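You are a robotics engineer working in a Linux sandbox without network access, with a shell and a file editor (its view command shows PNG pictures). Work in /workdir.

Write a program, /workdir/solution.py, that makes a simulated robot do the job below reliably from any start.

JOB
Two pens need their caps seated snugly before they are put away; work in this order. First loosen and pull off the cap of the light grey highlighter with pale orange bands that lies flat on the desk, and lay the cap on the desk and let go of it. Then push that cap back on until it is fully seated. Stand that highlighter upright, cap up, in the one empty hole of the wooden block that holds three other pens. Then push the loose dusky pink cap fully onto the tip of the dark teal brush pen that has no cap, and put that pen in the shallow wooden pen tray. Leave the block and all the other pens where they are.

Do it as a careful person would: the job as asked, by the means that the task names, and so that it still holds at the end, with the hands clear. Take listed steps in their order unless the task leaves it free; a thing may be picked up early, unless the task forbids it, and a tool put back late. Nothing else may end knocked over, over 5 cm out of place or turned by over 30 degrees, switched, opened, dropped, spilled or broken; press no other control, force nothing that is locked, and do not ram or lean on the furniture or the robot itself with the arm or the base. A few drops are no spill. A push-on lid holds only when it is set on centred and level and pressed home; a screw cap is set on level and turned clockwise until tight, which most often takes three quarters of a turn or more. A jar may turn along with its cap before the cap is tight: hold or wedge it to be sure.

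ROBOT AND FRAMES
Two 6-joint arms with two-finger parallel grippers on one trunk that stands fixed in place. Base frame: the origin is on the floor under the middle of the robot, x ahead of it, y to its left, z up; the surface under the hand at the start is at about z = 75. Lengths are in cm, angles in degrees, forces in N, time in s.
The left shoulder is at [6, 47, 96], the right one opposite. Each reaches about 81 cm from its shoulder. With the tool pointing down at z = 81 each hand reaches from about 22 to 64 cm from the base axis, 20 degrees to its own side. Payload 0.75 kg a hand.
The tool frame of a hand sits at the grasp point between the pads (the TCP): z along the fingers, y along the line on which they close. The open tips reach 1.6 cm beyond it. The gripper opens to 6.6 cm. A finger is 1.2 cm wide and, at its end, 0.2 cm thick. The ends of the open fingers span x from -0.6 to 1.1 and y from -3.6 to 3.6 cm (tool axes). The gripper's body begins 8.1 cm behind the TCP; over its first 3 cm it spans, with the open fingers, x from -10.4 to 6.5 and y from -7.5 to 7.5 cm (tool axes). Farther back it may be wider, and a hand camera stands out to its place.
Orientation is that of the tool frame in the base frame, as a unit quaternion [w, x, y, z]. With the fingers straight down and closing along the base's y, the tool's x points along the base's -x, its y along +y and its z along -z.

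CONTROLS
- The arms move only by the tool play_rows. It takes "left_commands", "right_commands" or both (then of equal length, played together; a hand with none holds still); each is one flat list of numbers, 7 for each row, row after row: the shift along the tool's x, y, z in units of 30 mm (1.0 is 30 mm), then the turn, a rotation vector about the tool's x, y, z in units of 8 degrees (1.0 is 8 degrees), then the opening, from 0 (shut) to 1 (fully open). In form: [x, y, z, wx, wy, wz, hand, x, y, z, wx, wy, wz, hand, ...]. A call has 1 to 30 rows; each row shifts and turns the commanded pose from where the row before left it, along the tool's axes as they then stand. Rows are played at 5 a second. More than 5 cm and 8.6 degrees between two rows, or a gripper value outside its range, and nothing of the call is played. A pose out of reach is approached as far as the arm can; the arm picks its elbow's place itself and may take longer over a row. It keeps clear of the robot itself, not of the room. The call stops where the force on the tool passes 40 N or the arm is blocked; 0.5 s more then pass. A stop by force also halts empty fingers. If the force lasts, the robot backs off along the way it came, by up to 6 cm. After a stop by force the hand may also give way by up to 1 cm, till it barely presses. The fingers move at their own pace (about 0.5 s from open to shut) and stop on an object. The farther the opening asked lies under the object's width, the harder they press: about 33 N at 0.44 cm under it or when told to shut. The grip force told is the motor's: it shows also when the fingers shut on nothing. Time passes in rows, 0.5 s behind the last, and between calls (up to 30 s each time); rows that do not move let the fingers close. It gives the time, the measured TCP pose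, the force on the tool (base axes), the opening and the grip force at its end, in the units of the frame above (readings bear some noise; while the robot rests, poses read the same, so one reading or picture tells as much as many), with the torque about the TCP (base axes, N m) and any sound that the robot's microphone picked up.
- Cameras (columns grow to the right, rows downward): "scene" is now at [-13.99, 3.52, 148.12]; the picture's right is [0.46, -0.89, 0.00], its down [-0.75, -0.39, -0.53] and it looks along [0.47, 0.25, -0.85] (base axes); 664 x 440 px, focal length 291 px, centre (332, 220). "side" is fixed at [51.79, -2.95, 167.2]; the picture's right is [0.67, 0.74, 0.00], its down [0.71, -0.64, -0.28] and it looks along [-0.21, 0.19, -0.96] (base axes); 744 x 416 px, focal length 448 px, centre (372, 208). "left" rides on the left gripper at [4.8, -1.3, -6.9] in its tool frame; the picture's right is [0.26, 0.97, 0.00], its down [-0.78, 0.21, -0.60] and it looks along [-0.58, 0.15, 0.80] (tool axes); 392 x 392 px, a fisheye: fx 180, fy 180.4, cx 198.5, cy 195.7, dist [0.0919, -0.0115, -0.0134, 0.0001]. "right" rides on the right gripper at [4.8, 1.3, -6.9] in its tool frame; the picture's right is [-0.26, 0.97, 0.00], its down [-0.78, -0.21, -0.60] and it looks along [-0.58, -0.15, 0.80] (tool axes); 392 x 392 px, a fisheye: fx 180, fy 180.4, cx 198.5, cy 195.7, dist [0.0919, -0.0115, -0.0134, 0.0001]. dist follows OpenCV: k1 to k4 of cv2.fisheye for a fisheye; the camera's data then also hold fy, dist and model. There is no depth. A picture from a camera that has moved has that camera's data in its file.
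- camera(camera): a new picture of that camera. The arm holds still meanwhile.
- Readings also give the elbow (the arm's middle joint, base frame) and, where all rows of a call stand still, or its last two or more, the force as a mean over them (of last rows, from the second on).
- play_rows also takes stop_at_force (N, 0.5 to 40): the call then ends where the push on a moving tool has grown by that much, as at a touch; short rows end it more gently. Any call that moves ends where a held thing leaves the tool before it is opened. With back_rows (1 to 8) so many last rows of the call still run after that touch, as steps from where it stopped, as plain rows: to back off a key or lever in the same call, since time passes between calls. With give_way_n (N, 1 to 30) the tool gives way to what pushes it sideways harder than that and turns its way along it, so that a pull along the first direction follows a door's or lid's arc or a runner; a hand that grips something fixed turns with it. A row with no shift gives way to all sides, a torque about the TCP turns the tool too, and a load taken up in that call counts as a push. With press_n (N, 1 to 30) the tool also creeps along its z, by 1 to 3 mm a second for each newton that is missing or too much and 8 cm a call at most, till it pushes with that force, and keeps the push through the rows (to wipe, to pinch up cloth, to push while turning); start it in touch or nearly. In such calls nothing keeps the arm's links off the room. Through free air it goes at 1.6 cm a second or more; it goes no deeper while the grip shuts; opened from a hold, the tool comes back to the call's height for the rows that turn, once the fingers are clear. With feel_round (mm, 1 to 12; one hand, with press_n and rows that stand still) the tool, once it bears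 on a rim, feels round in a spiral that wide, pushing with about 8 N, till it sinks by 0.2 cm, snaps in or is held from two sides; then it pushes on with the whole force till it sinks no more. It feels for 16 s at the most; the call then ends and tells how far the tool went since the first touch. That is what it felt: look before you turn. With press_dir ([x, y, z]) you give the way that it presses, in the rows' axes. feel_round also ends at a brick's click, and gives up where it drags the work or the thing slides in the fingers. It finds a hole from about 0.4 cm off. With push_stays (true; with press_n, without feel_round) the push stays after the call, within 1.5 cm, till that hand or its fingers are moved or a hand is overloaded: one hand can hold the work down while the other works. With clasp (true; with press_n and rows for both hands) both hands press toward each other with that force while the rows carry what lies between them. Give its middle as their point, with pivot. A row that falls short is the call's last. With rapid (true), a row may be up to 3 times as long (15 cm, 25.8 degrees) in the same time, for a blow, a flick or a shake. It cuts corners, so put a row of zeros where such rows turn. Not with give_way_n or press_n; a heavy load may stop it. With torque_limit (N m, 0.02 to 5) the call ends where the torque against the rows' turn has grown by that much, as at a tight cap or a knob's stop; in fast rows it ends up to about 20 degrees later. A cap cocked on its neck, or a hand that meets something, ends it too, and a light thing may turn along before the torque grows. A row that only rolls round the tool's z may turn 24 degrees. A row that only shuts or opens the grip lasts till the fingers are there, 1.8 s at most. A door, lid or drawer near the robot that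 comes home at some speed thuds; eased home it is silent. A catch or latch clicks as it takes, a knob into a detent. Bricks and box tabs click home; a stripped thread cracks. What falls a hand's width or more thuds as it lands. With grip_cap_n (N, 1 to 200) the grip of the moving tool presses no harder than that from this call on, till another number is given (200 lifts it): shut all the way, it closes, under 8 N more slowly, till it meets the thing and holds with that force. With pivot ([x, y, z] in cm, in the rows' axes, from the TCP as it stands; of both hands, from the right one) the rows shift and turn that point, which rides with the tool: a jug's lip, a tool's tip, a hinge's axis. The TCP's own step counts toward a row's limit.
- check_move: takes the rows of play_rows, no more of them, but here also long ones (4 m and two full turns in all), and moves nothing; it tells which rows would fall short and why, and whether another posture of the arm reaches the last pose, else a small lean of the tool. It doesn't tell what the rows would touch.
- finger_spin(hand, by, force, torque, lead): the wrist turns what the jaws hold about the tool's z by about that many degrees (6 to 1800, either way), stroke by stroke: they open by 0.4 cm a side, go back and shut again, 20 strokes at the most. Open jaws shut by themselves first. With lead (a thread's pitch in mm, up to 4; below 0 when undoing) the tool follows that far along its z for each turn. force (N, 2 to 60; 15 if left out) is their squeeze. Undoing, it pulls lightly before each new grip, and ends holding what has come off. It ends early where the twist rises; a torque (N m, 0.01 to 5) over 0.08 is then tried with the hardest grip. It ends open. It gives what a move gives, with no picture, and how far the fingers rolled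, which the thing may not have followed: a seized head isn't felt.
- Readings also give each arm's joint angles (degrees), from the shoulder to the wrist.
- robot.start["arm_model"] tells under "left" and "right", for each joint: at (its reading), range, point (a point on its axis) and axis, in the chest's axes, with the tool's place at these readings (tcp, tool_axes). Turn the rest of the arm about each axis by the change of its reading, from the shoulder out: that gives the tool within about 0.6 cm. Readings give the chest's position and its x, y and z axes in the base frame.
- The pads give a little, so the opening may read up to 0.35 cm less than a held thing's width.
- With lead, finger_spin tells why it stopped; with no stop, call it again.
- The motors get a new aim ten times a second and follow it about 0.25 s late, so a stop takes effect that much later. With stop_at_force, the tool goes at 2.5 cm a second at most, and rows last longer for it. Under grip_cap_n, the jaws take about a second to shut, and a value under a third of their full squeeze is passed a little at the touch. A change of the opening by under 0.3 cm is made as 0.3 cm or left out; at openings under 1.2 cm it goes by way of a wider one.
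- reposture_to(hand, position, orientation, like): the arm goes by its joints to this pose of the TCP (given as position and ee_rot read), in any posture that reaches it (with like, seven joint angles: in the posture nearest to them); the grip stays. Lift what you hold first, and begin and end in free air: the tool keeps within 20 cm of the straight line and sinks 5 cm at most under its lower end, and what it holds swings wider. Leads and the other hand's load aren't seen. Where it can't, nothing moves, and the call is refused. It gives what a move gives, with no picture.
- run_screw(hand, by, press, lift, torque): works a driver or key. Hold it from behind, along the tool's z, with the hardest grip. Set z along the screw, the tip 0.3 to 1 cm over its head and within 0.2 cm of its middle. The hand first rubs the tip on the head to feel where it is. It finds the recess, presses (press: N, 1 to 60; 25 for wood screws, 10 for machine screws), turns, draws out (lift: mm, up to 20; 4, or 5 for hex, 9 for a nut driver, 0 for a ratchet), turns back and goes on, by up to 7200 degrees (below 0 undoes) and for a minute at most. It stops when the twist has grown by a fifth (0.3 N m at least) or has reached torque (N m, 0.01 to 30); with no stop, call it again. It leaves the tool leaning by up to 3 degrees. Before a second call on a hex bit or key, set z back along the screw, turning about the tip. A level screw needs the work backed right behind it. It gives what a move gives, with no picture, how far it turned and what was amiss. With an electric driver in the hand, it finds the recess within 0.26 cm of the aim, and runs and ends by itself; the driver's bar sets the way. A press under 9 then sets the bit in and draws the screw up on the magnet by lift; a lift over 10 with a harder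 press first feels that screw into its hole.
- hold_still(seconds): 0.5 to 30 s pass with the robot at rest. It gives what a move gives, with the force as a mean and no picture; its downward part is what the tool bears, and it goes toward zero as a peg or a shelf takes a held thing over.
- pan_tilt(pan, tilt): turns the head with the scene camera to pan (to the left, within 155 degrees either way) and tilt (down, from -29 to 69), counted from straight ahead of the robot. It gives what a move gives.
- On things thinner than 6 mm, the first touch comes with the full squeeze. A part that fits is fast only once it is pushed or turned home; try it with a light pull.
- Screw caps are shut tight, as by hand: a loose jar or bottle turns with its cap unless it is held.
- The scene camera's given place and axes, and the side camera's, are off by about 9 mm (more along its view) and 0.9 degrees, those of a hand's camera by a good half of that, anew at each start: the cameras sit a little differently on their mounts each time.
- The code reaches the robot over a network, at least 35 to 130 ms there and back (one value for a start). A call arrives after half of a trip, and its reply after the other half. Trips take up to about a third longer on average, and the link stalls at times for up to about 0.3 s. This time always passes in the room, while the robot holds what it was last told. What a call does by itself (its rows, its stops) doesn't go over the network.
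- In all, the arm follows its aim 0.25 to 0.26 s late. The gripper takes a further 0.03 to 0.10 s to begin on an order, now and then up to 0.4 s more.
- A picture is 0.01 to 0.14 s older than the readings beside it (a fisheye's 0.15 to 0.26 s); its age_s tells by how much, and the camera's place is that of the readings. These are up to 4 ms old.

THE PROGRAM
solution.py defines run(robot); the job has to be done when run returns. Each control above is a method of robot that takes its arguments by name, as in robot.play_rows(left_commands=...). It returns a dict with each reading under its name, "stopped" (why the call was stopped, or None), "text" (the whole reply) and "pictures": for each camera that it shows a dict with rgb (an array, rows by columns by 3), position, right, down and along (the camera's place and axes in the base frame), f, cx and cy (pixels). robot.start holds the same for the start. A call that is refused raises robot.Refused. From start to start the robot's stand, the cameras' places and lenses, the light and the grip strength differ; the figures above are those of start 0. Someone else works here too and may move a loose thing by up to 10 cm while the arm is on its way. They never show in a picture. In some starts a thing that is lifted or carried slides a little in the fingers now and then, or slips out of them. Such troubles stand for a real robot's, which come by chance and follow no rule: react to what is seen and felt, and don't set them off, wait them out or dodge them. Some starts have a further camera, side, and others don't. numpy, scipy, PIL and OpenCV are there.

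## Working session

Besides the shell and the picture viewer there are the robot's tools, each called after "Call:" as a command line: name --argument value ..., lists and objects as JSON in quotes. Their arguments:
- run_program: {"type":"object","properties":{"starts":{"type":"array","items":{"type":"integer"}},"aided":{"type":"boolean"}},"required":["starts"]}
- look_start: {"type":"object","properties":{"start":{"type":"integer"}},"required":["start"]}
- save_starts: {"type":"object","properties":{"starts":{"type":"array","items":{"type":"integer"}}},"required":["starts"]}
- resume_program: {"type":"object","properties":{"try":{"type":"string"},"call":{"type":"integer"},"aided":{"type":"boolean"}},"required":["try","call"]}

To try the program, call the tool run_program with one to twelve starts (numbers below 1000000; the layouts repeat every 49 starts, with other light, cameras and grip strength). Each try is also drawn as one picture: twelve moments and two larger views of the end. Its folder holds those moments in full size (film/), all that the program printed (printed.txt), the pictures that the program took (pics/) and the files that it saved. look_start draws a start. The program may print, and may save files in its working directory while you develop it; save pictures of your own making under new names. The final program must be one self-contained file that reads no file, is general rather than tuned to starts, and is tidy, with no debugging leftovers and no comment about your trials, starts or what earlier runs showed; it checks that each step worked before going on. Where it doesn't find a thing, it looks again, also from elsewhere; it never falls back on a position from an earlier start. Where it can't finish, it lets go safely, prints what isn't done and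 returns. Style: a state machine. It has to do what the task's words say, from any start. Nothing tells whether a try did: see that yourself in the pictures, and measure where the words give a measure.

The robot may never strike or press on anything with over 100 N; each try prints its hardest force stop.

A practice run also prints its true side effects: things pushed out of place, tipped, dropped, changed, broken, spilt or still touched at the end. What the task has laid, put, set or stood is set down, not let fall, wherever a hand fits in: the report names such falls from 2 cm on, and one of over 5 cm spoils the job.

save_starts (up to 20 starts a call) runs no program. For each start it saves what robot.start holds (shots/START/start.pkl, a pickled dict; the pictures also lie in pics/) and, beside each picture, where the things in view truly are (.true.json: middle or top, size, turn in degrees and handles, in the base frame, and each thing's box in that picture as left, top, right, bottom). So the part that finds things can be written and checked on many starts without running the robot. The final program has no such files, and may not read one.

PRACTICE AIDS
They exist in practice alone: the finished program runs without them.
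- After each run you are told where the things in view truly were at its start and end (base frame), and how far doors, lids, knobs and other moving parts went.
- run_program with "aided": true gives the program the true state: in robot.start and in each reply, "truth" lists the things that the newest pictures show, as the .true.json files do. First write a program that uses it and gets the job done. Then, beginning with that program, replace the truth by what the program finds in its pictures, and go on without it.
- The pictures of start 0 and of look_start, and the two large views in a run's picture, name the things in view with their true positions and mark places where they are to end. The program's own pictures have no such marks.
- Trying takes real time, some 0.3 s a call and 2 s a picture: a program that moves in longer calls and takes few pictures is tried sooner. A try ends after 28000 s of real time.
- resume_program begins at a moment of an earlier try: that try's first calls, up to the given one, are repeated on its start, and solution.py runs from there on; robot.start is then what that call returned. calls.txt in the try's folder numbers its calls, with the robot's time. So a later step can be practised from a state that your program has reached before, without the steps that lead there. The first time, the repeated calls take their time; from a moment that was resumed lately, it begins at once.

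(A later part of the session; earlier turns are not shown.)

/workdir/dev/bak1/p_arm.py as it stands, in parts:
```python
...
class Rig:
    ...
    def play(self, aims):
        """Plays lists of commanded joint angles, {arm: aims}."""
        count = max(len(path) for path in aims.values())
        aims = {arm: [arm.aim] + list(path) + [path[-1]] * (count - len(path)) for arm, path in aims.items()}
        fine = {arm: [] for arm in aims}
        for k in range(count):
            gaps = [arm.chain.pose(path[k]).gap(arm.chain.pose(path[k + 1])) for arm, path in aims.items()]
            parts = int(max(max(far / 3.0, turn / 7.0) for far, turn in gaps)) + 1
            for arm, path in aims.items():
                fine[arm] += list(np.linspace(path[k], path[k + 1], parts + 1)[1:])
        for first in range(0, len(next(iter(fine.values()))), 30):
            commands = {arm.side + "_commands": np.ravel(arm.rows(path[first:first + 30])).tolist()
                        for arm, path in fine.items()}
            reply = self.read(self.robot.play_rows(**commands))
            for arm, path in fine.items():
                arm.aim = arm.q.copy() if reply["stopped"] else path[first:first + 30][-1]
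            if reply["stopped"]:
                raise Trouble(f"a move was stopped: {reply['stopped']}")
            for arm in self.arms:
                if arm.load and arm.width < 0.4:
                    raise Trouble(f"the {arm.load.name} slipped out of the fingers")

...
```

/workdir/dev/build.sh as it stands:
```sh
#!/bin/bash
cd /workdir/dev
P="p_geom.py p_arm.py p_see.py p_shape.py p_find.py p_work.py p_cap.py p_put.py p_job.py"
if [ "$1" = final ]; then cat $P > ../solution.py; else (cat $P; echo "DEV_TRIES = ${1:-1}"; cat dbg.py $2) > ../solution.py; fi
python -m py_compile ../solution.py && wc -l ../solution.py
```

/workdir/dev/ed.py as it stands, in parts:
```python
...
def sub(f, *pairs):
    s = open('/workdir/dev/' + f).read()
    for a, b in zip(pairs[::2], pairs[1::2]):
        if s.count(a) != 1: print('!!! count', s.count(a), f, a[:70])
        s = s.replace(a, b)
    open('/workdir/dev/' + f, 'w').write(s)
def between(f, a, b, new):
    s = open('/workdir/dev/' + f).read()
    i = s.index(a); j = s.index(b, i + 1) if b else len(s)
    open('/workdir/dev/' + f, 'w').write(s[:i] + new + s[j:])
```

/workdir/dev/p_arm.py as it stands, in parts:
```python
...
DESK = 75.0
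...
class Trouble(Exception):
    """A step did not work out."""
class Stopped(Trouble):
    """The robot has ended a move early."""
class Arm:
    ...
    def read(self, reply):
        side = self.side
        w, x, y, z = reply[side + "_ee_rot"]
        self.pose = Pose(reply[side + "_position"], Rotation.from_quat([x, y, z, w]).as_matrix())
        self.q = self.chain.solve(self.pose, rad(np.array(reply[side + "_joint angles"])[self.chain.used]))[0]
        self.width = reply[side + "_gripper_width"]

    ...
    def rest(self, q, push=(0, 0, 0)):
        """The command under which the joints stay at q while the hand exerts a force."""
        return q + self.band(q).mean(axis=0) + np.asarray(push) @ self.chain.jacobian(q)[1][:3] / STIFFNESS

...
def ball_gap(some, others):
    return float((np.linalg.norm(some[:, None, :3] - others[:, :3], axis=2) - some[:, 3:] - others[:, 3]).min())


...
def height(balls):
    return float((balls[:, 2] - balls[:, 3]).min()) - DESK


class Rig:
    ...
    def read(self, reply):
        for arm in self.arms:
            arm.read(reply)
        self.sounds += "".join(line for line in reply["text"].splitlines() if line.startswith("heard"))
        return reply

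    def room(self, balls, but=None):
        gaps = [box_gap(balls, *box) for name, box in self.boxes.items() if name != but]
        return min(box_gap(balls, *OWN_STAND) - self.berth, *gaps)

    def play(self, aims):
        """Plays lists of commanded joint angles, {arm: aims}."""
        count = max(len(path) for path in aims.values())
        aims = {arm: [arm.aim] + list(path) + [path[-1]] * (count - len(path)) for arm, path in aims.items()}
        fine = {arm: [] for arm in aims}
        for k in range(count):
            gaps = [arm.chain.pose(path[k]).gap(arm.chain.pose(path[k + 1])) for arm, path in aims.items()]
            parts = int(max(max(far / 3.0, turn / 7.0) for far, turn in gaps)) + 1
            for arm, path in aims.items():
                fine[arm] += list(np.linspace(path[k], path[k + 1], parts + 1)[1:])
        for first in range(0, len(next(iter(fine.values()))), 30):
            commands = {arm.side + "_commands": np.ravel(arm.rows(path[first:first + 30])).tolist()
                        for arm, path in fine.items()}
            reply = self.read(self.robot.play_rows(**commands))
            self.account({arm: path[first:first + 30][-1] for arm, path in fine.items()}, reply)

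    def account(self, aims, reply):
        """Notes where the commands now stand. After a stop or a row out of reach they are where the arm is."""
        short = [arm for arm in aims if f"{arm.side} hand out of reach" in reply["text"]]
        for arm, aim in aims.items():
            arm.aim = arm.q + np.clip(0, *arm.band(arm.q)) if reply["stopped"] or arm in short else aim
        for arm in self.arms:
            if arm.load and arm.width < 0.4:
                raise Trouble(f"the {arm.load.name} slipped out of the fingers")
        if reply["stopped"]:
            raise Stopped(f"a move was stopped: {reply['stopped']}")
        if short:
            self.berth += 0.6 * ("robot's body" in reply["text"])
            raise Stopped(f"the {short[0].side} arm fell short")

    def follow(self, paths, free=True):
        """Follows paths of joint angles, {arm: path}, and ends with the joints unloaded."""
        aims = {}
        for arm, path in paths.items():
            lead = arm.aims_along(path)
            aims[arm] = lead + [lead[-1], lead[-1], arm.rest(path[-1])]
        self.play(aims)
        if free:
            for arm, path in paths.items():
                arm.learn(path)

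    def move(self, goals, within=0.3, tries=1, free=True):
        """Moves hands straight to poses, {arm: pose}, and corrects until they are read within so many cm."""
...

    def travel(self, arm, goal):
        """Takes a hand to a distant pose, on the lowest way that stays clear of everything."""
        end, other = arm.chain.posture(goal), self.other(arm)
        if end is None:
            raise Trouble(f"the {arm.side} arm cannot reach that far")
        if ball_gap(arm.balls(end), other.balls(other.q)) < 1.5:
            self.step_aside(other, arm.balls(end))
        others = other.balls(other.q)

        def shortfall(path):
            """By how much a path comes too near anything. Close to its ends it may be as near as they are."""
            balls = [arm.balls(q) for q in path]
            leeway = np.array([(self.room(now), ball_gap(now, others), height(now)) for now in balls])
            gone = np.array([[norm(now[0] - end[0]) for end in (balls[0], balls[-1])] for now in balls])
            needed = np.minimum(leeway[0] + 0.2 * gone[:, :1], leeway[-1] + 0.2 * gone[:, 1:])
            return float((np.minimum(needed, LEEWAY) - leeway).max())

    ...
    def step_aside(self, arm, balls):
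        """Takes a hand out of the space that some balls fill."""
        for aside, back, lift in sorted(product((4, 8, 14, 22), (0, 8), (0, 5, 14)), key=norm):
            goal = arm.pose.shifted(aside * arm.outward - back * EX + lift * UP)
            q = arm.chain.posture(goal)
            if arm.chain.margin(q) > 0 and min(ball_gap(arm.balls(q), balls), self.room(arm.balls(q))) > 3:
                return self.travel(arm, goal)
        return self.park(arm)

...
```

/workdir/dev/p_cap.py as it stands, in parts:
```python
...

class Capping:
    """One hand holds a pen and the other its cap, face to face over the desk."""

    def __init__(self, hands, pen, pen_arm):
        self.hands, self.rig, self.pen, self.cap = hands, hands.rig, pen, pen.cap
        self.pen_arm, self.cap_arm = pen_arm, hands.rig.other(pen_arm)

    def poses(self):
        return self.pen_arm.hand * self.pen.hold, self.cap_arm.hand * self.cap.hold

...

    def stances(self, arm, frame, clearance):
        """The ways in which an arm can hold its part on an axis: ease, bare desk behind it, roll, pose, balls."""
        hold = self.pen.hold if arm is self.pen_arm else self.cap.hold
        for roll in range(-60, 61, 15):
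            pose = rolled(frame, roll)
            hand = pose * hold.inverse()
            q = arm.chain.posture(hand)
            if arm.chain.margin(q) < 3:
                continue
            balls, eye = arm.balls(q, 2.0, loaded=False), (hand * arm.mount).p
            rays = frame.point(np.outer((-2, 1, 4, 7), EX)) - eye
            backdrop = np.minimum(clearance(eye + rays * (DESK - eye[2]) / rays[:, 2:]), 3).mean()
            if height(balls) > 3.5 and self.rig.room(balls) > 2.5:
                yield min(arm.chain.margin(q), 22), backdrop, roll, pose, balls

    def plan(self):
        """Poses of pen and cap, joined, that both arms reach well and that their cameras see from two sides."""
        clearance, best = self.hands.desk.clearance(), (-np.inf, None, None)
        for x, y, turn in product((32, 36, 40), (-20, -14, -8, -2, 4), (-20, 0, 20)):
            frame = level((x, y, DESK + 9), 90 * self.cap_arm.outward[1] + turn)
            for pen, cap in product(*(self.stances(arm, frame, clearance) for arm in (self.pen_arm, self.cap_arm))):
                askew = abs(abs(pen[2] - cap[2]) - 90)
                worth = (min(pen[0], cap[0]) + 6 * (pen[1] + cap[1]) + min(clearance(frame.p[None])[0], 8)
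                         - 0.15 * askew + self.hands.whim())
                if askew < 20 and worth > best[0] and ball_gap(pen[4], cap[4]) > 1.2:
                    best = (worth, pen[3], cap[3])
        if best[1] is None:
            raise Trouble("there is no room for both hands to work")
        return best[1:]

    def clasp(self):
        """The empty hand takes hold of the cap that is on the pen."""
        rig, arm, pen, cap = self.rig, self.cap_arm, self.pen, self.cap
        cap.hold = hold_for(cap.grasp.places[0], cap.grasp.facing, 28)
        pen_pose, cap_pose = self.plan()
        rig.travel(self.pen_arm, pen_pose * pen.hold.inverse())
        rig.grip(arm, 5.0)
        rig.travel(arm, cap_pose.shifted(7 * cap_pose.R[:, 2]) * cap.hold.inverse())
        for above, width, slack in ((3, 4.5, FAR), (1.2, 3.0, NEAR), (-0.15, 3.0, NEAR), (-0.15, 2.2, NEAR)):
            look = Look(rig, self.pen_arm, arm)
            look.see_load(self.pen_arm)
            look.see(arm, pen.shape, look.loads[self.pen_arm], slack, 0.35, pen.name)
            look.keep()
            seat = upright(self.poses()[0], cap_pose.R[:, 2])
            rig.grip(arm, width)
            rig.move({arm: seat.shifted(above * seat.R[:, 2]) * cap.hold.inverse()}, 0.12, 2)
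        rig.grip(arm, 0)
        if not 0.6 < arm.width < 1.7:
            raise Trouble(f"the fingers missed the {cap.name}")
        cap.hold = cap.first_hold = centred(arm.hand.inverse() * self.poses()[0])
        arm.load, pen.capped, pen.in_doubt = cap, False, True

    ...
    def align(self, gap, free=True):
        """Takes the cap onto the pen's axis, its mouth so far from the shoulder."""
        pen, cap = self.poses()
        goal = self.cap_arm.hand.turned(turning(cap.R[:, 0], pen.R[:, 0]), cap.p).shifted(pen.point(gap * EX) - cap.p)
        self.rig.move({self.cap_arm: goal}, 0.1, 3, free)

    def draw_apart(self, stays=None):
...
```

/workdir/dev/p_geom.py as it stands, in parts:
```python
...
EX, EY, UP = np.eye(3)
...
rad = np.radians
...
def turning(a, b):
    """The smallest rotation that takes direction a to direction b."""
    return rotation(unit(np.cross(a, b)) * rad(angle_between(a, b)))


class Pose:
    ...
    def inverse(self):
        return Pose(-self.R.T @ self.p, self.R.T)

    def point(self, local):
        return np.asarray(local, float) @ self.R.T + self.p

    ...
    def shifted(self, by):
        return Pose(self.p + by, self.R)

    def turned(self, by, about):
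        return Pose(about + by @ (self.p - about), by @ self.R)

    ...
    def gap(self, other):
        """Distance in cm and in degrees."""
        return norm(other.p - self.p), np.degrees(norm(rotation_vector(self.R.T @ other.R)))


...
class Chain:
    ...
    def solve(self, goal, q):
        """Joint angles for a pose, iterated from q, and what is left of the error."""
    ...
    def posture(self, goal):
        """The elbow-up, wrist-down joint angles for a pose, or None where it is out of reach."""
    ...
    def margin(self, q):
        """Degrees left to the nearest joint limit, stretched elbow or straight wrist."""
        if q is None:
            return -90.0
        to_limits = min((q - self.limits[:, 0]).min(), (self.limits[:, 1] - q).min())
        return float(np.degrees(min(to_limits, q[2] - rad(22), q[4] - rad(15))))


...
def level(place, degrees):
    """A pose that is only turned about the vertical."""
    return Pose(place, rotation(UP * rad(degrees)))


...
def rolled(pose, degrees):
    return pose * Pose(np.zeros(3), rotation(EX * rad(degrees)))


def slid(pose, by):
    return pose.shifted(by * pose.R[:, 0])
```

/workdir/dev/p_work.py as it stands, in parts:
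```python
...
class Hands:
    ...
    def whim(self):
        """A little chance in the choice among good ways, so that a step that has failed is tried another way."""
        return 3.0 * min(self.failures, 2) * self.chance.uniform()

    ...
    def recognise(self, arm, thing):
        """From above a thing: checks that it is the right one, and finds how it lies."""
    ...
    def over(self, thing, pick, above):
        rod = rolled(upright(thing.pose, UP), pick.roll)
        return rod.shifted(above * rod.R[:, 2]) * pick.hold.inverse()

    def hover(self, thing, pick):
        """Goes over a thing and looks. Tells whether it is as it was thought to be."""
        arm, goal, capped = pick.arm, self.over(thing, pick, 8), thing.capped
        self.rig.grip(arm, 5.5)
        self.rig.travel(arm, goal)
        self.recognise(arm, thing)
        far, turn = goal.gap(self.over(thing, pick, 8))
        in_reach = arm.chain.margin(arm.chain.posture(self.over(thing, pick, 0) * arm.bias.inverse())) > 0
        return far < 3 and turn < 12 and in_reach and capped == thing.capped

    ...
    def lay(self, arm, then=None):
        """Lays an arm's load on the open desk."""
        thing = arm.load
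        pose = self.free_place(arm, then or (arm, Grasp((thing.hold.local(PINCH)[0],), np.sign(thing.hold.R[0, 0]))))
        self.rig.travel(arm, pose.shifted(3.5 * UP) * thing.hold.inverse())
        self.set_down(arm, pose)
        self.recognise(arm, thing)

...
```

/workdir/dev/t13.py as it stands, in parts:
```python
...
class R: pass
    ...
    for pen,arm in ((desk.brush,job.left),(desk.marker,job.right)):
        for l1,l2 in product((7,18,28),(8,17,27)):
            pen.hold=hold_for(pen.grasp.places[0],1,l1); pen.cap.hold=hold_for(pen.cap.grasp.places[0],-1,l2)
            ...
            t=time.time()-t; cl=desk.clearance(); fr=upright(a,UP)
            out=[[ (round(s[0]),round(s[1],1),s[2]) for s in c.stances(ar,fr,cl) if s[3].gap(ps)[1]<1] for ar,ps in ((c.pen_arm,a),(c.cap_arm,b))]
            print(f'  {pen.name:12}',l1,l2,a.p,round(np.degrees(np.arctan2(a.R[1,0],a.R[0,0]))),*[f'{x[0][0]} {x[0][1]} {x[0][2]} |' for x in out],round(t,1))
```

```bash
cd /workdir/dev; cat ed.py; python - <<'E'
from ed import *
sub('p_geom.py','''        """Degrees left to the nearest joint limit, stretched elbow or straight wrist."""
        if q is None:
            return -90.0
        to_limits = min((q - self.limits[:, 0]).min(), (self.limits[:, 1] - q).min())
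        return float(np.degrees(min(to_limits, q[2] - rad(22), q[4] - rad(15))))
''','''        """Degrees that the tool can turn before a joint is at its limit, the elbow stretched or the wrist straight."""
        if q is None:
            return -90.0
        to_limits = np.minimum(q - self.limits[:, 0], self.limits[:, 1] - q)
        to_limits[[3, 5]] *= abs(np.sin(q[4]))
        return float(np.degrees(min(*to_limits, q[2] - rad(22), q[4] - rad(15))))

    def allowed(self, q):
        return np.clip(q, self.limits[:, 0] + rad(2.5), self.limits[:, 1] - rad(2.5))
''')
sub('p_arm.py','''        self.q = self.chain.solve(self.pose, rad(np.array(reply[side + "_joint angles"])[self.chain.used]))[0]
''','''        self.angles = reply[side + "_joint angles"]
        self.q = self.chain.solve(self.pose, rad(np.array(self.angles)[self.chain.used]))[0]
''',
'''                fine[arm] += list(np.linspace(path[k], path[k + 1], parts + 1)[1:])
''','''                fine[arm] += list(arm.chain.allowed(np.linspace(path[k], path[k + 1], parts + 1)[1:]))
''',
'''            self.account({arm: path[first:first + 30][-1] for arm, path in fine.items()}, reply)
''','''            for arm, path in fine.items():
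                arm.aim = path[first:first + 30][-1]
            self.check(reply)
''')
between('p_arm.py','    def account(self','    def follow(self','''    def check(self, reply):
        """Raises Trouble where a move has lost its load or ended early."""
        ended = reply["stopped"] or "out of reach" in reply["text"] and "it led out of reach"
        if ended:
            self.berth += 0.6 * ("robot's body" in reply["text"])
            for arm in self.arms:
                self.stay(arm)
        for arm in self.arms:
            if arm.load and arm.width < 0.4:
                raise Trouble(f"the {arm.load.name} slipped out of the fingers")
        if ended:
            raise Stopped(f"a move ended early: {ended}")

    def stay(self, arm):
        """Commands an arm to be where it is, so that later rows start from a known pose."""
        arm.aim = arm.rest(arm.q)
        pose = arm.chain.pose(arm.aim)
        with suppress(self.robot.Refused):
            self.read(self.robot.reposture_to(hand=arm.side, position=pose.p.tolist(), like=list(arm.angles),
                                              orientation=np.roll(Rotation.from_matrix(pose.R).as_quat(), 1).tolist()))

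''')
sub('p_arm.py','''    def travel(self, arm, goal):
        """Takes a hand to a distant pose, on the lowest way that stays clear of everything."""
        end, other = arm.chain.posture(goal), self.other(arm)
        if end is None:
            raise Trouble(f"the {arm.side} arm cannot reach that far")
        if ball_gap(arm.balls(end), other.balls(other.q)) < 1.5:
            self.step_aside(other, arm.balls(end))
        others = other.balls(other.q)
''','''    def travel(self, arm, goal, onward=None):
        """Takes a hand to a distant pose, on the lowest clear way. The other one also makes room for a pose onward."""
        end, later, other = arm.chain.posture(goal), arm.chain.posture(onward or goal), self.other(arm)
        if end is None or later is None:
            raise Trouble(f"the {arm.side} arm cannot reach that far")
        space = np.vstack([arm.balls(end), arm.balls(later)])
        if ball_gap(space, other.balls(other.q)) < (4.5 if onward else 1.5):
            self.step_aside(other, space)
        others = other.balls(other.q)
''',
'''min(ball_gap(arm.balls(q), balls), self.room(arm.balls(q))) > 3:''','''ball_gap(arm.balls(q), balls) > 5 and self.room(arm.balls(q)) > 3:''')
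sub('p_work.py','''        self.rig.travel(arm, goal)
        self.recognise(arm, thing)
''','''        self.rig.travel(arm, goal, self.over(thing, pick, 0))
        self.recognise(arm, thing)
''','''        self.rig.travel(arm, pose.shifted(3.5 * UP) * thing.hold.inverse())
''','''        self.rig.travel(arm, pose.shifted(3.5 * UP) * thing.hold.inverse(), pose * thing.hold.inverse())
''')
between('p_cap.py','    def stances(self','    def clasp(self','''    def stances(self, arm, frame, clearance):
        """The ways in which an arm can hold its part on an axis.

        Their worth is in the arm's ease and in bare desk behind the parts. The cap's arm does the fine work, which it
        does best when it is well bent.
        """
        hold = self.pen.hold if arm is self.pen_arm else self.cap.hold
        for roll in range(-60, 61, 15):
            pose = rolled(frame, roll)
            hand = pose * hold.inverse()
            q = arm.chain.posture(hand)
            if arm.chain.margin(q) < 3:
                continue
            balls, eye = arm.balls(q, 2.0, loaded=False), (hand * arm.mount).p
            rays = frame.point(np.outer((-2, 1, 4, 7), EX)) - eye
            backdrop = np.minimum(clearance(eye + rays * (DESK - eye[2]) / rays[:, 2:]), 3).mean()
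            bent = min(np.degrees(q[2]), 95) if arm is self.cap_arm else 0
            if height(balls) > 3.5 and self.rig.room(balls) > 1.8:
                yield Stance(1.3 * min(arm.chain.margin(q), 22) + 6 * backdrop + 0.25 * bent, roll, pose, balls)

    def plan(self):
        """Poses of pen and cap, joined, that both arms reach well and that their cameras see from two sides."""
        clearance, best = self.hands.desk.clearance(), (-np.inf, None, None)
        for x, y, turn in product((33, 36, 39), range(-20, 5, 6), range(-20, 21, 10)):
            frame = level((x, y, DESK + 9), 90 * self.cap_arm.outward[1] + turn)
            for pen, cap in product(*(self.stances(arm, frame, clearance) for arm in (self.pen_arm, self.cap_arm))):
                askew = abs(abs(pen.roll - cap.roll) - 90)
                worth = pen.worth + cap.worth + min(clearance(frame.p[None])[0], 8) - 0.15 * askew + self.hands.whim()
                if askew < 20 and worth > best[0] and ball_gap(pen.balls, cap.balls) > 1.2:
                    best = (worth, pen.pose, cap.pose)
        if best[1] is None:
            raise Trouble("there is no room for both hands to work")
        return best[1:]

''')
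sub('p_cap.py','''class Capping:''','''Stance = namedtuple("Stance", "worth roll pose balls")


class Capping:''')
s=open('t13.py').read()
s=s.replace("out=[[ (round(s[0]),round(s[1],1),s[2]) for s in c.stances(ar,fr,cl) if s[3].gap(ps)[1]<1] for ar,ps in ((c.pen_arm,a),(c.cap_arm,b))]","""out=[]
            for ar,ps,h in ((c.pen_arm,a,pen.hold),(c.cap_arm,b,pen.cap.hold)):
                st=[s for s in c.stances(ar,fr,cl) if s.pose.gap(ps)[1]<1][0]; q=ar.chain.posture(ps*h.inverse()); m=ar.chain.margin(q)
                bd=(st.worth-1.3*min(m,22)-(0.25*min(np.degrees(q[2]),95) if ar is c.cap_arm else 0))/6
                out.append(f'{st.roll:4} m{m:3.0f} bd{bd:4.1f} q3 {np.degrees(q[2]):3.0f} q5 {np.degrees(q[4]):3.0f} room {job.rig.room(st.balls):.1f} |')""").replace("*[f'{x[0][0]} {x[0][1]} {x[0][2]} |' for x in out]","*out").replace("product((7,18,28),(8,17,27))","((28,28),(25,25),(28,18),(18,28),(9,26))")
open('t13.py','w').write(s)
E
./build.sh 4; export OMP_NUM_THREADS=1; python t13.py
```

```text
import sys
def sub(f, *pairs):
    s = open('/workdir/dev/' + f).read()
    for a, b in zip(pairs[::2], pairs[1::2]):
        if s.count(a) != 1: print('!!! count', s.count(a), f, a[:70])
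        s = s.replace(a, b)
    open('/workdir/dev/' + f, 'w').write(s)
def between(f, a, b, new):
    s = open('/workdir/dev/' + f).read()
    i = s.index(a); j = s.index(b, i + 1) if b else len(s)
    open('/workdir/dev/' + f, 'w').write(s[:i] + new + s[j:])
1983 ../solution.py
022_start12 [50.46  6.65 80.8 ]
  brush pen    28 28 [ 36. -14.  84.] -90   60 m 21 bd 1.7 q3  78 q5  37 room 2.4 |  -30 m 39 bd 3.0 q3  97 q5  70 room 13.9 | 2.0
  brush pen    25 25 [39. -8. 84.] -90   60 m 22 bd 2.1 q3  91 q5  37 room 4.6 |  -15 m 38 bd 3.0 q3  90 q5  59 room 13.4 | 2.0
  brush pen    28 18 [ 36. -14.  84.] -90   60 m 21 bd 1.7 q3  78 q5  37 room 2.4 |  -30 m 37 bd 3.0 q3  91 q5  76 room 13.9 | 1.9
  brush pen    18 28 [39. -8. 84.] -90   60 m 23 bd 2.0 q3  85 q5  43 room 4.8 |  -15 m 38 bd 3.0 q3  92 q5  58 room 13.8 | 1.9
  brush pen    9 26 [39. -8. 84.] -110   30 m 22 bd 2.9 q3  70 q5  39 room 9.0 |  -45 m 31 bd 2.2 q3  89 q5  71 room 13.7 | 1.7
  highlighter  28 28 [36. -8. 84.] 100   30 m 30 bd 2.5 q3  81 q5  79 room 13.1 |  -45 m 19 bd 3.0 q3  88 q5  35 room 2.3 | 2.0
  highlighter  25 25 [36. -8. 84.] 100   30 m 30 bd 2.6 q3  79 q5  80 room 12.7 |  -45 m 17 bd 3.0 q3  85 q5  38 room 2.3 | 1.9
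  highlighter  28 18 [36. -8. 84.] 110   30 m 25 bd 2.9 q3  71 q5  87 room 12.0 |  -45 m 18 bd 2.9 q3  68 q5  58 room 1.9 | 2.0
  highlighter  18 28 [36. -8. 84.] 100   30 m 28 bd 2.9 q3  73 q5  85 room 11.8 |  -45 m 19 bd 3.0 q3  88 q5  35 room 2.3 | 2.0
  highlighter  9 26 [36. -8. 84.] 100   30 m 25 bd 3.0 q3  66 q5  91 room 10.7 |  -45 m 18 bd 3.0 q3  86 q5  37 room 2.3 | 1.9
022_start8 [50.26  2.71 80.8 ]
  brush pen    28 28 [36. -8. 84.] -90   60 m 23 bd 1.8 q3  96 q5  38 room 2.4 |  -30 m 34 bd 3.0 q3  89 q5  70 room 10.5 | 2.1
  brush pen    25 25 [36. -8. 84.] -90   60 m 25 bd 1.6 q3  93 q5  40 room 2.2 |  -30 m 34 bd 3.0 q3  86 q5  72 room 10.1 | 1.9
  brush pen    28 18 [36. -8. 84.] -90   60 m 23 bd 1.8 q3  96 q5  38 room 2.4 |  -15 m 40 bd 3.0 q3  91 q5  61 room 11.4 | 1.9
  brush pen    18 28 [ 36. -14.  84.] -110   30 m 21 bd 3.0 q3  62 q5  36 room 7.7 |  -45 m 39 bd 2.1 q3 106 q5  69 room 12.1 | 1.8
  brush pen    9 26 [39. -8. 84.] -110   30 m 22 bd 2.5 q3  70 q5  39 room 8.1 |  -45 m 31 bd 2.9 q3  89 q5  71 room 10.0 | 1.7
  highlighter  28 28 [36. -8. 84.] 100   30 m 30 bd 2.2 q3  81 q5  79 room 9.9 |  -45 m 19 bd 2.7 q3  88 q5  35 room 2.3 | 1.9
  highlighter  25 25 [36. -8. 84.] 100   30 m 30 bd 2.2 q3  79 q5  80 room 9.5 |  -45 m 17 bd 2.5 q3  85 q5  38 room 2.3 | 1.9
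  highlighter  28 18 [ 36. -14.  84.] 70   45 m 40 bd 2.2 q3 107 q5  69 room 11.8 |  -30 m 21 bd 2.5 q3  62 q5  36 room 7.6 | 1.9
  highlighter  18 28 [36. -8. 84.] 100   30 m 28 bd 2.2 q3  73 q5  85 room 8.8 |  -45 m 19 bd 2.7 q3  88 q5  35 room 2.3 | 1.9
  highlighter  9 26 [36. -8. 84.] 100   30 m 25 bd 2.5 q3  66 q5  91 room 7.9 |  -45 m 18 bd 2.6 q3  86 q5  37 room 2.3 | 1.8
022_start10 [52.71 -3.62 80.8 ]
  brush pen    28 28 [ 36. -14.  84.] -90   60 m 21 bd 2.0 q3  78 q5  37 room 2.4 |  -30 m 39 bd 3.0 q3  97 q5  70 room 11.7 | 2.1
  brush pen    25 25 [ 36. -14.  84.] -90   60 m 20 bd 1.9 q3  75 q5  40 room 2.2 |  -30 m 39 bd 3.0 q3  95 q5  72 room 11.4 | 2.0
  brush pen    28 18 [ 36. -14.  84.] -90   60 m 21 bd 2.0 q3  78 q5  37 room 2.4 |  -30 m 37 bd 2.9 q3  91 q5  76 room 10.6 | 2.0
  brush pen    18 28 [ 39. -14.  84.] -110   30 m 19 bd 3.0 q3  56 q5  39 room 9.6 |  -45 m 36 bd 2.7 q3  98 q5  72 room 11.0 | 1.9
  brush pen    9 26 [ 39. -14.  84.] -110   30 m 14 bd 3.0 q3  45 q5  52 room 9.8 |  -45 m 35 bd 2.7 q3  96 q5  73 room 10.6 | 1.8
  highlighter  28 28 [ 36. -14.  84.] 90   30 m 39 bd 2.2 q3  98 q5  71 room 12.2 |  -60 m 21 bd 0.9 q3  78 q5  37 room 2.4 | 2.2
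  highlighter  25 25 [ 36. -14.  84.] 90   30 m 39 bd 2.2 q3  96 q5  72 room 11.8 |  -60 m 20 bd 1.1 q3  75 q5  40 room 2.2 | 2.1
  highlighter  28 18 [ 36. -14.  84.] 70   45 m 40 bd 1.5 q3 107 q5  69 room 11.8 |  -30 m 21 bd 3.0 q3  62 q5  36 room 7.6 | 2.0
  highlighter  18 28 [ 36. -14.  84.] 90   30 m 38 bd 2.2 q3  92 q5  76 room 11.0 |  -60 m 21 bd 0.9 q3  78 q5  37 room 2.4 | 2.0
  highlighter  9 26 [ 36. -14.  84.] 90   30 m 35 bd 2.3 q3  85 q5  82 room 10.1 |  -60 m 20 bd 1.0 q3  76 q5  39 room 2.3 | 1.9
```

```bash
cd /workdir/dev; python - <<'E'
from ed import *
sub('p_cap.py','''        """The ways in which an arm can hold its part on an axis.

        Their worth is in the arm's ease and in bare desk behind the parts. The cap's arm does the fine work, which it
        does best when it is well bent.
        """
''','''        """The ways in which an arm can hold its part on an axis, rated by its ease and the bare desk behind."""
''','''            bent = min(np.degrees(q[2]), 95) if arm is self.cap_arm else 0
''','','''1.3 * min(arm.chain.margin(q), 22) + 6 * backdrop + 0.25 * bent, roll''','''1.3 * min(arm.chain.margin(q), 22) + 6 * backdrop, roll''',
'''        """Takes the cap onto the pen's axis, its mouth so far from the shoulder."""
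        pen, cap = self.poses()
        goal = self.cap_arm.hand.turned(turning(cap.R[:, 0], pen.R[:, 0]), cap.p).shifted(pen.point(gap * EX) - cap.p)
        self.rig.move({self.cap_arm: goal}, 0.1, 3, free)
''','''        """Brings pen and cap into line, the mouth so far from the shoulder. The more bent arm is finer, and moves."""
        pen, cap = self.poses()
        arm = max(self.rig.arms, key=lambda arm: arm.q[2])
        own, other = (cap, slid(pen, gap)) if arm is self.cap_arm else (slid(pen, gap), cap)
        goal = arm.hand.turned(turning(own.R[:, 0], other.R[:, 0]), own.p).shifted(other.p - own.p)
        self.rig.move({arm: goal}, 0.1, 3, free)
''',
'''        pen_pose, cap_pose = self.plan()
        waiting = cap_pose.shifted(cap_pose.R @ [self.pen.tip_length + 2, 0, 3])
        self.rig.travel(self.pen_arm, pen_pose * self.pen.hold.inverse())
        self.rig.travel(self.cap_arm, waiting * self.cap.hold.inverse())
''','''        pen_pose, cap_pose = self.plan()
        goals = {self.pen_arm: pen_pose * self.pen.hold.inverse(), self.cap_arm: cap_pose * self.cap.hold.inverse()}
        mover = max(goals, key=lambda arm: arm.chain.posture(goals[arm])[2])
        apart = cap_pose.R @ [self.pen.tip_length + 2, 0, 3]
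        goals[mover] = goals[mover].shifted(apart if mover is self.cap_arm else -apart)
        for arm in (self.rig.other(mover), mover):
            self.rig.travel(arm, goals[arm])
''')
s=open('t13.py').read()
s=s.replace("-(0.25*min(np.degrees(q[2]),95) if ar is c.cap_arm else 0)","")
open('t13.py','w').write(s)
E
./build.sh 4; export OMP_NUM_THREADS=1; python t13.py
```

```text
1983 ../solution.py
022_start12 [50.46  6.65 80.8 ]
  brush pen    28 28 [39. -8. 84.] -80   60 m 25 bd 2.0 q3  86 q5  44 room 4.0 |  -30 m 25 bd 3.0 q3  71 q5  83 room 11.3 | 2.1
  brush pen    25 25 [39. -8. 84.] -80   60 m 24 bd 2.1 q3  83 q5  46 room 4.2 |  -30 m 24 bd 3.0 q3  69 q5  85 room 10.9 | 1.9
  brush pen    28 18 [39. -8. 84.] -80   60 m 25 bd 2.0 q3  86 q5  44 room 4.0 |  -30 m 22 bd 3.0 q3  62 q5  90 room 9.8 | 1.8
  brush pen    18 28 [39. -8. 84.] -90   60 m 23 bd 2.0 q3  85 q5  43 room 4.8 |  -30 m 30 bd 3.0 q3  81 q5  74 room 12.4 | 1.9
  brush pen    9 26 [39. -8. 84.] -110   30 m 22 bd 2.9 q3  70 q5  39 room 9.0 |  -45 m 31 bd 2.2 q3  89 q5  71 room 13.7 | 1.7
  highlighter  28 28 [36. -8. 84.] 100   30 m 30 bd 2.5 q3  81 q5  79 room 13.1 |  -45 m 19 bd 3.0 q3  88 q5  35 room 2.3 | 2.0
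  highlighter  25 25 [36. -8. 84.] 100   30 m 30 bd 2.6 q3  79 q5  80 room 12.7 |  -45 m 17 bd 3.0 q3  85 q5  38 room 2.3 | 1.9
  highlighter  28 18 [36. -8. 84.] 110   30 m 25 bd 2.9 q3  71 q5  87 room 12.0 |  -45 m 18 bd 2.9 q3  68 q5  58 room 1.9 | 1.9
  highlighter  18 28 [36. -8. 84.] 100   30 m 28 bd 2.9 q3  73 q5  85 room 11.8 |  -45 m 19 bd 3.0 q3  88 q5  35 room 2.3 | 1.9
  highlighter  9 26 [36. -8. 84.] 100   30 m 25 bd 3.0 q3  66 q5  91 room 10.7 |  -45 m 18 bd 3.0 q3  86 q5  37 room 2.3 | 1.7
022_start8 [50.26  2.71 80.8 ]
  brush pen    28 28 [36. -8. 84.] -90   60 m 23 bd 1.8 q3  96 q5  38 room 2.4 |  -30 m 34 bd 3.0 q3  89 q5  70 room 10.5 | 2.0
  brush pen    25 25 [36. -8. 84.] -90   60 m 25 bd 1.6 q3  93 q5  40 room 2.2 |  -30 m 34 bd 3.0 q3  86 q5  72 room 10.1 | 1.9
  brush pen    28 18 [36. -8. 84.] -90   60 m 23 bd 1.8 q3  96 q5  38 room 2.4 |  -30 m 32 bd 3.0 q3  80 q5  77 room 9.2 | 1.9
  brush pen    18 28 [ 36. -14.  84.] -110   30 m 21 bd 3.0 q3  62 q5  36 room 7.7 |  -45 m 39 bd 2.1 q3 106 q5  69 room 12.1 | 1.8
  brush pen    9 26 [39. -8. 84.] -110   30 m 22 bd 2.5 q3  70 q5  39 room 8.1 |  -45 m 31 bd 2.9 q3  89 q5  71 room 10.0 | 1.7
  highlighter  28 28 [36. -8. 84.] 100   30 m 30 bd 2.2 q3  81 q5  79 room 9.9 |  -45 m 19 bd 2.7 q3  88 q5  35 room 2.3 | 2.0
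  highlighter  25 25 [ 36. -14.  84.] 90   30 m 39 bd 3.0 q3  96 q5  72 room 13.9 |  -60 m 20 bd 1.0 q3  75 q5  40 room 2.2 | 2.0
  highlighter  28 18 [ 36. -14.  84.] 70   45 m 40 bd 2.2 q3 107 q5  69 room 11.8 |  -30 m 21 bd 2.5 q3  62 q5  36 room 7.6 | 1.9
  highlighter  18 28 [ 36. -14.  84.] 90   30 m 38 bd 3.0 q3  92 q5  76 room 13.9 |  -60 m 21 bd 1.2 q3  78 q5  37 room 2.4 | 1.9
  highlighter  9 26 [ 36. -14.  84.] 90   30 m 35 bd 3.0 q3  85 q5  82 room 12.9 |  -60 m 20 bd 1.1 q3  76 q5  39 room 2.3 | 1.8
022_start10 [52.71 -3.62 80.8 ]
  brush pen    28 28 [ 36. -14.  84.] -90   60 m 21 bd 2.0 q3  78 q5  37 room 2.4 |  -30 m 39 bd 3.0 q3  97 q5  70 room 11.7 | 2.0
  brush pen    25 25 [ 36. -14.  84.] -90   60 m 20 bd 1.9 q3  75 q5  40 room 2.2 |  -30 m 39 bd 3.0 q3  95 q5  72 room 11.4 | 1.9
  brush pen    28 18 [ 36. -14.  84.] -90   60 m 21 bd 2.0 q3  78 q5  37 room 2.4 |  -30 m 37 bd 2.9 q3  91 q5  76 room 10.6 | 1.9
  brush pen    18 28 [ 39. -14.  84.] -110   30 m 19 bd 3.0 q3  56 q5  39 room 9.6 |  -45 m 36 bd 2.7 q3  98 q5  72 room 11.0 | 1.8
  brush pen    9 26 [39. -8. 84.] -110   30 m 22 bd 3.0 q3  70 q5  39 room 9.8 |  -45 m 31 bd 1.9 q3  89 q5  71 room 6.1 | 1.6
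  highlighter  28 28 [ 36. -14.  84.] 90   30 m 39 bd 2.2 q3  98 q5  71 room 12.2 |  -60 m 21 bd 0.9 q3  78 q5  37 room 2.4 | 2.0
  highlighter  25 25 [ 36. -14.  84.] 90   30 m 39 bd 2.2 q3  96 q5  72 room 11.8 |  -60 m 20 bd 1.1 q3  75 q5  40 room 2.2 | 1.8
  highlighter  28 18 [ 36. -14.  84.] 70   45 m 40 bd 1.5 q3 107 q5  69 room 11.8 |  -30 m 21 bd 3.0 q3  62 q5  36 room 7.6 | 1.8
  highlighter  18 28 [ 39. -14.  84.] 110   30 m 25 bd 2.9 q3  68 q5  94 room 7.0 |  -45 m 13 bd 2.6 q3  54 q5  51 room 4.3 | 1.8
  highlighter  9 26 [ 39. -14.  84.] 80   45 m 25 bd 2.2 q3  73 q5  94 room 7.0 |  -30 m 15 bd 3.0 q3  63 q5  30 room 9.3 | 1.8
```

```bash
cd /workdir/dev; python - <<'E'
from ed import *
sub('p_cap.py','''            if arm.chain.margin(q) < 3:
''','''            margin = arm.chain.margin(q)
            if margin < 3:
''','''1.3 * min(arm.chain.margin(q), 22) + 6 * backdrop''','''min(margin, 22) + 0.4 * margin + 6 * backdrop''',
'''The more bent arm is finer, and moves.''','''The arm that is more at ease moves.''',
'''key=lambda arm: arm.q[2])''','''key=lambda arm: arm.chain.margin(arm.q))''',
'''key=lambda arm: arm.chain.posture(goals[arm])[2])''','''key=lambda arm: arm.chain.margin(arm.chain.posture(goals[arm])))''')
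s=open('t13.py').read()
s=s.replace("1.3*min(m,22)","min(m,22)-0.4*m")
open('t13.py','w').write(s)
E
./build.sh 4; export OMP_NUM_THREADS=1; python t13.py; awk 'length>120' p_*.py
```

```text
1984 ../solution.py
022_start12 [50.46  6.65 80.8 ]
  brush pen    28 28 [ 36. -14.  84.] -90   60 m 21 bd 1.7 q3  78 q5  37 room 2.4 |  -30 m 39 bd 3.0 q3  97 q5  70 room 13.9 | 2.0
  brush pen    25 25 [36. -8. 84.] -90   60 m 25 bd 1.7 q3  93 q5  40 room 2.2 |  -15 m 41 bd 3.0 q3  97 q5  56 room 13.1 | 1.9
  brush pen    28 18 [ 36. -14.  84.] -90   60 m 21 bd 1.7 q3  78 q5  37 room 2.4 |  -15 m 44 bd 3.0 q3 101 q5  59 room 13.2 | 1.9
  brush pen    18 28 [39. -8. 84.] -90   60 m 23 bd 2.0 q3  85 q5  43 room 4.8 |  -15 m 38 bd 3.0 q3  92 q5  58 room 13.8 | 1.8
  brush pen    9 26 [36. -8. 84.] -100   60 m 20 bd 2.2 q3  86 q5  44 room 2.3 |  -30 m 38 bd 2.5 q3  95 q5  63 room 13.2 | 1.6
  highlighter  28 28 [ 36. -14.  84.] 90   30 m 39 bd 3.0 q3  98 q5  71 room 13.9 |  -60 m 21 bd 1.2 q3  78 q5  37 room 2.4 | 1.9
  highlighter  25 25 [ 36. -14.  84.] 90   30 m 39 bd 3.0 q3  96 q5  72 room 13.9 |  -60 m 20 bd 1.0 q3  75 q5  40 room 2.2 | 1.8
  highlighter  28 18 [ 36. -14.  84.] 70   45 m 40 bd 2.1 q3 107 q5  69 room 11.8 |  -30 m 21 bd 2.6 q3  62 q5  36 room 7.6 | 1.8
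  highlighter  18 28 [36. -8. 84.] 100   30 m 28 bd 2.9 q3  73 q5  85 room 11.8 |  -45 m 19 bd 3.0 q3  88 q5  35 room 2.3 | 1.8
  highlighter  9 26 [36. -8. 84.] 100   30 m 25 bd 3.0 q3  66 q5  91 room 10.7 |  -45 m 18 bd 3.0 q3  86 q5  37 room 2.3 | 1.7
022_start8 [50.26  2.71 80.8 ]
  brush pen    28 28 [36. -8. 84.] -90   60 m 23 bd 1.8 q3  96 q5  38 room 2.4 |  -30 m 34 bd 3.0 q3  89 q5  70 room 10.5 | 2.0
  brush pen    25 25 [36. -8. 84.] -90   60 m 25 bd 1.6 q3  93 q5  40 room 2.2 |  -15 m 41 bd 2.9 q3  97 q5  56 room 12.2 | 1.9
  brush pen    28 18 [36. -8. 84.] -90   60 m 23 bd 1.8 q3  96 q5  38 room 2.4 |  -15 m 40 bd 3.0 q3  91 q5  61 room 11.4 | 1.9
  brush pen    18 28 [ 36. -14.  84.] -110   30 m 21 bd 3.0 q3  62 q5  36 room 7.7 |  -45 m 39 bd 2.1 q3 106 q5  69 room 12.1 | 1.8
  brush pen    9 26 [39. -8. 84.] -110   30 m 22 bd 2.5 q3  70 q5  39 room 8.1 |  -45 m 31 bd 2.9 q3  89 q5  71 room 10.0 | 1.7
  highlighter  28 28 [ 36. -14.  84.] 90   30 m 39 bd 2.8 q3  98 q5  71 room 13.9 |  -60 m 21 bd 1.2 q3  78 q5  37 room 2.4 | 2.0
  highlighter  25 25 [ 33. -20.  84.] 70   45 m 45 bd 2.5 q3 116 q5  71 room 9.6 |  -30 m 13 bd 3.0 q3  47 q5  38 room 5.4 | 1.9
  highlighter  28 18 [ 36. -14.  84.] 70   45 m 40 bd 2.2 q3 107 q5  69 room 11.8 |  -30 m 21 bd 2.5 q3  62 q5  36 room 7.6 | 1.8
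  highlighter  18 28 [ 36. -14.  84.] 90   30 m 38 bd 3.0 q3  92 q5  76 room 13.9 |  -60 m 21 bd 1.2 q3  78 q5  37 room 2.4 | 1.9
  highlighter  9 26 [ 36. -14.  84.] 90   30 m 35 bd 3.0 q3  85 q5  82 room 12.9 |  -60 m 20 bd 1.1 q3  76 q5  39 room 2.3 | 1.8
022_start10 [52.71 -3.62 80.8 ]
  brush pen    28 28 [ 36. -14.  84.] -90   60 m 21 bd 2.0 q3  78 q5  37 room 2.4 |  -30 m 39 bd 3.0 q3  97 q5  70 room 11.7 | 2.0
  brush pen    25 25 [ 36. -14.  84.] -90   60 m 20 bd 1.9 q3  75 q5  40 room 2.2 |  -30 m 39 bd 3.0 q3  95 q5  72 room 11.4 | 1.9
  brush pen    28 18 [ 36. -14.  84.] -90   60 m 21 bd 2.0 q3  78 q5  37 room 2.4 |  -15 m 44 bd 3.0 q3 101 q5  59 room 12.5 | 1.8
  brush pen    18 28 [ 36. -14.  84.] -110   30 m 21 bd 3.0 q3  62 q5  36 room 7.7 |  -45 m 39 bd 1.9 q3 106 q5  69 room 12.1 | 1.8
  brush pen    9 26 [ 36. -14.  84.] -110   30 m 17 bd 3.0 q3  52 q5  49 room 7.2 |  -45 m 39 bd 1.9 q3 104 q5  70 room 12.3 | 1.7
  highlighter  28 28 [ 33. -20.  84.] 70   45 m 46 bd 1.7 q3 118 q5  69 room 8.9 |  -30 m 15 bd 3.0 q3  51 q5  34 room 5.5 | 2.0
  highlighter  25 25 [ 36. -14.  84.] 90   30 m 39 bd 2.2 q3  96 q5  72 room 11.8 |  -60 m 20 bd 1.1 q3  75 q5  40 room 2.2 | 1.9
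  highlighter  28 18 [ 36. -14.  84.] 70   45 m 40 bd 1.5 q3 107 q5  69 room 11.8 |  -30 m 21 bd 3.0 q3  62 q5  36 room 7.6 | 1.9
  highlighter  18 28 [ 36. -14.  84.] 90   30 m 38 bd 2.2 q3  92 q5  76 room 11.0 |  -60 m 21 bd 0.9 q3  78 q5  37 room 2.4 | 1.9
  highlighter  9 26 [ 36. -14.  84.] 90   15 m 44 bd 2.5 q3  97 q5  65 room 11.8 |  -60 m 20 bd 1.0 q3  76 q5  39 room 2.3 | 1.8
```

```bash
cd /workdir/dev; python - <<'E'
from ed import *
sub('p_cap.py','''min(margin, 22) + 0.4 * margin + 6 * backdrop''','''1.6 * min(margin, 22) + 0.3 * margin + 6 * backdrop''')
s=open('t13.py').read()
s=s.replace("min(m,22)-0.4*m","1.6*min(m,22)-0.3*m")
open('t13.py','w').write(s)
E
./build.sh 4; export OMP_NUM_THREADS=1; python t13.py | cut -c1-75; awk 'length>120' p_*.py
```

```text
1984 ../solution.py
022_start12 [50.46  6.65 80.8 ]
  brush pen    28 28 [39. -8. 84.] -80   60 m 25 bd 2.0 q3  86 q5  44 room 
  brush pen    25 25 [36. -8. 84.] -90   60 m 25 bd 1.7 q3  93 q5  40 room 
  brush pen    28 18 [39. -8. 84.] -80   60 m 25 bd 2.0 q3  86 q5  44 room 
  brush pen    18 28 [39. -8. 84.] -90   60 m 23 bd 2.0 q3  85 q5  43 room 
  brush pen    9 26 [39. -8. 84.] -110   30 m 22 bd 2.9 q3  70 q5  39 room 
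  highlighter  28 28 [ 36. -14.  84.] 90   30 m 39 bd 3.0 q3  98 q5  71 roo
  highlighter  25 25 [ 36. -14.  84.] 90   30 m 39 bd 3.0 q3  96 q5  72 roo
  highlighter  28 18 [ 36. -14.  84.] 70   45 m 40 bd 2.1 q3 107 q5  69 roo
  highlighter  18 28 [36. -8. 84.] 100   30 m 28 bd 2.9 q3  73 q5  85 room 
  highlighter  9 26 [36. -8. 84.] 110  -60 m 23 bd 1.4 q3 131 q5  39 room 4
022_start8 [50.26  2.71 80.8 ]
  brush pen    28 28 [36. -8. 84.] -90   60 m 23 bd 1.8 q3  96 q5  38 room 
  brush pen    25 25 [36. -8. 84.] -90   60 m 25 bd 1.6 q3  93 q5  40 room 
  brush pen    28 18 [36. -8. 84.] -90   60 m 23 bd 1.8 q3  96 q5  38 room 
  brush pen    18 28 [ 36. -14.  84.] -110   30 m 21 bd 3.0 q3  62 q5  36 r
  brush pen    9 26 [39. -8. 84.] -110   30 m 22 bd 2.5 q3  70 q5  39 room 
  highlighter  28 28 [ 36. -14.  84.] 90   30 m 39 bd 2.8 q3  98 q5  71 roo
  highlighter  25 25 [ 36. -14.  84.] 90   30 m 39 bd 3.0 q3  96 q5  72 roo
  highlighter  28 18 [ 36. -14.  84.] 70   45 m 40 bd 2.2 q3 107 q5  69 roo
  highlighter  18 28 [ 36. -14.  84.] 90   30 m 38 bd 3.0 q3  92 q5  76 roo
  highlighter  9 26 [ 36. -14.  84.] 90   30 m 35 bd 3.0 q3  85 q5  82 room
022_start10 [52.71 -3.62 80.8 ]
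  brush pen    28 28 [ 36. -14.  84.] -90   60 m 21 bd 2.0 q3  78 q5  37 ro
  brush pen    25 25 [ 36. -14.  84.] -90   60 m 20 bd 1.9 q3  75 q5  40 ro
  brush pen    28 18 [ 36. -14.  84.] -90   60 m 21 bd 2.0 q3  78 q5  37 ro
  brush pen    18 28 [ 36. -14.  84.] -110   30 m 21 bd 3.0 q3  62 q5  36 r
  brush pen    9 26 [39. -8. 84.] -110   30 m 22 bd 3.0 q3  70 q5  39 room 
  highlighter  28 28 [ 36. -14.  84.] 90   30 m 39 bd 2.2 q3  98 q5  71 roo
  highlighter  25 25 [ 36. -14.  84.] 90   30 m 39 bd 2.2 q3  96 q5  72 roo
  highlighter  28 18 [ 36. -14.  84.] 70   45 m 40 bd 1.5 q3 107 q5  69 roo
  highlighter  18 28 [ 36. -14.  84.] 90   30 m 38 bd 2.2 q3  92 q5  76 roo
  highlighter  9 26 [ 36. -14.  84.] 90   15 m 44 bd 2.5 q3  97 q5  65 room
```

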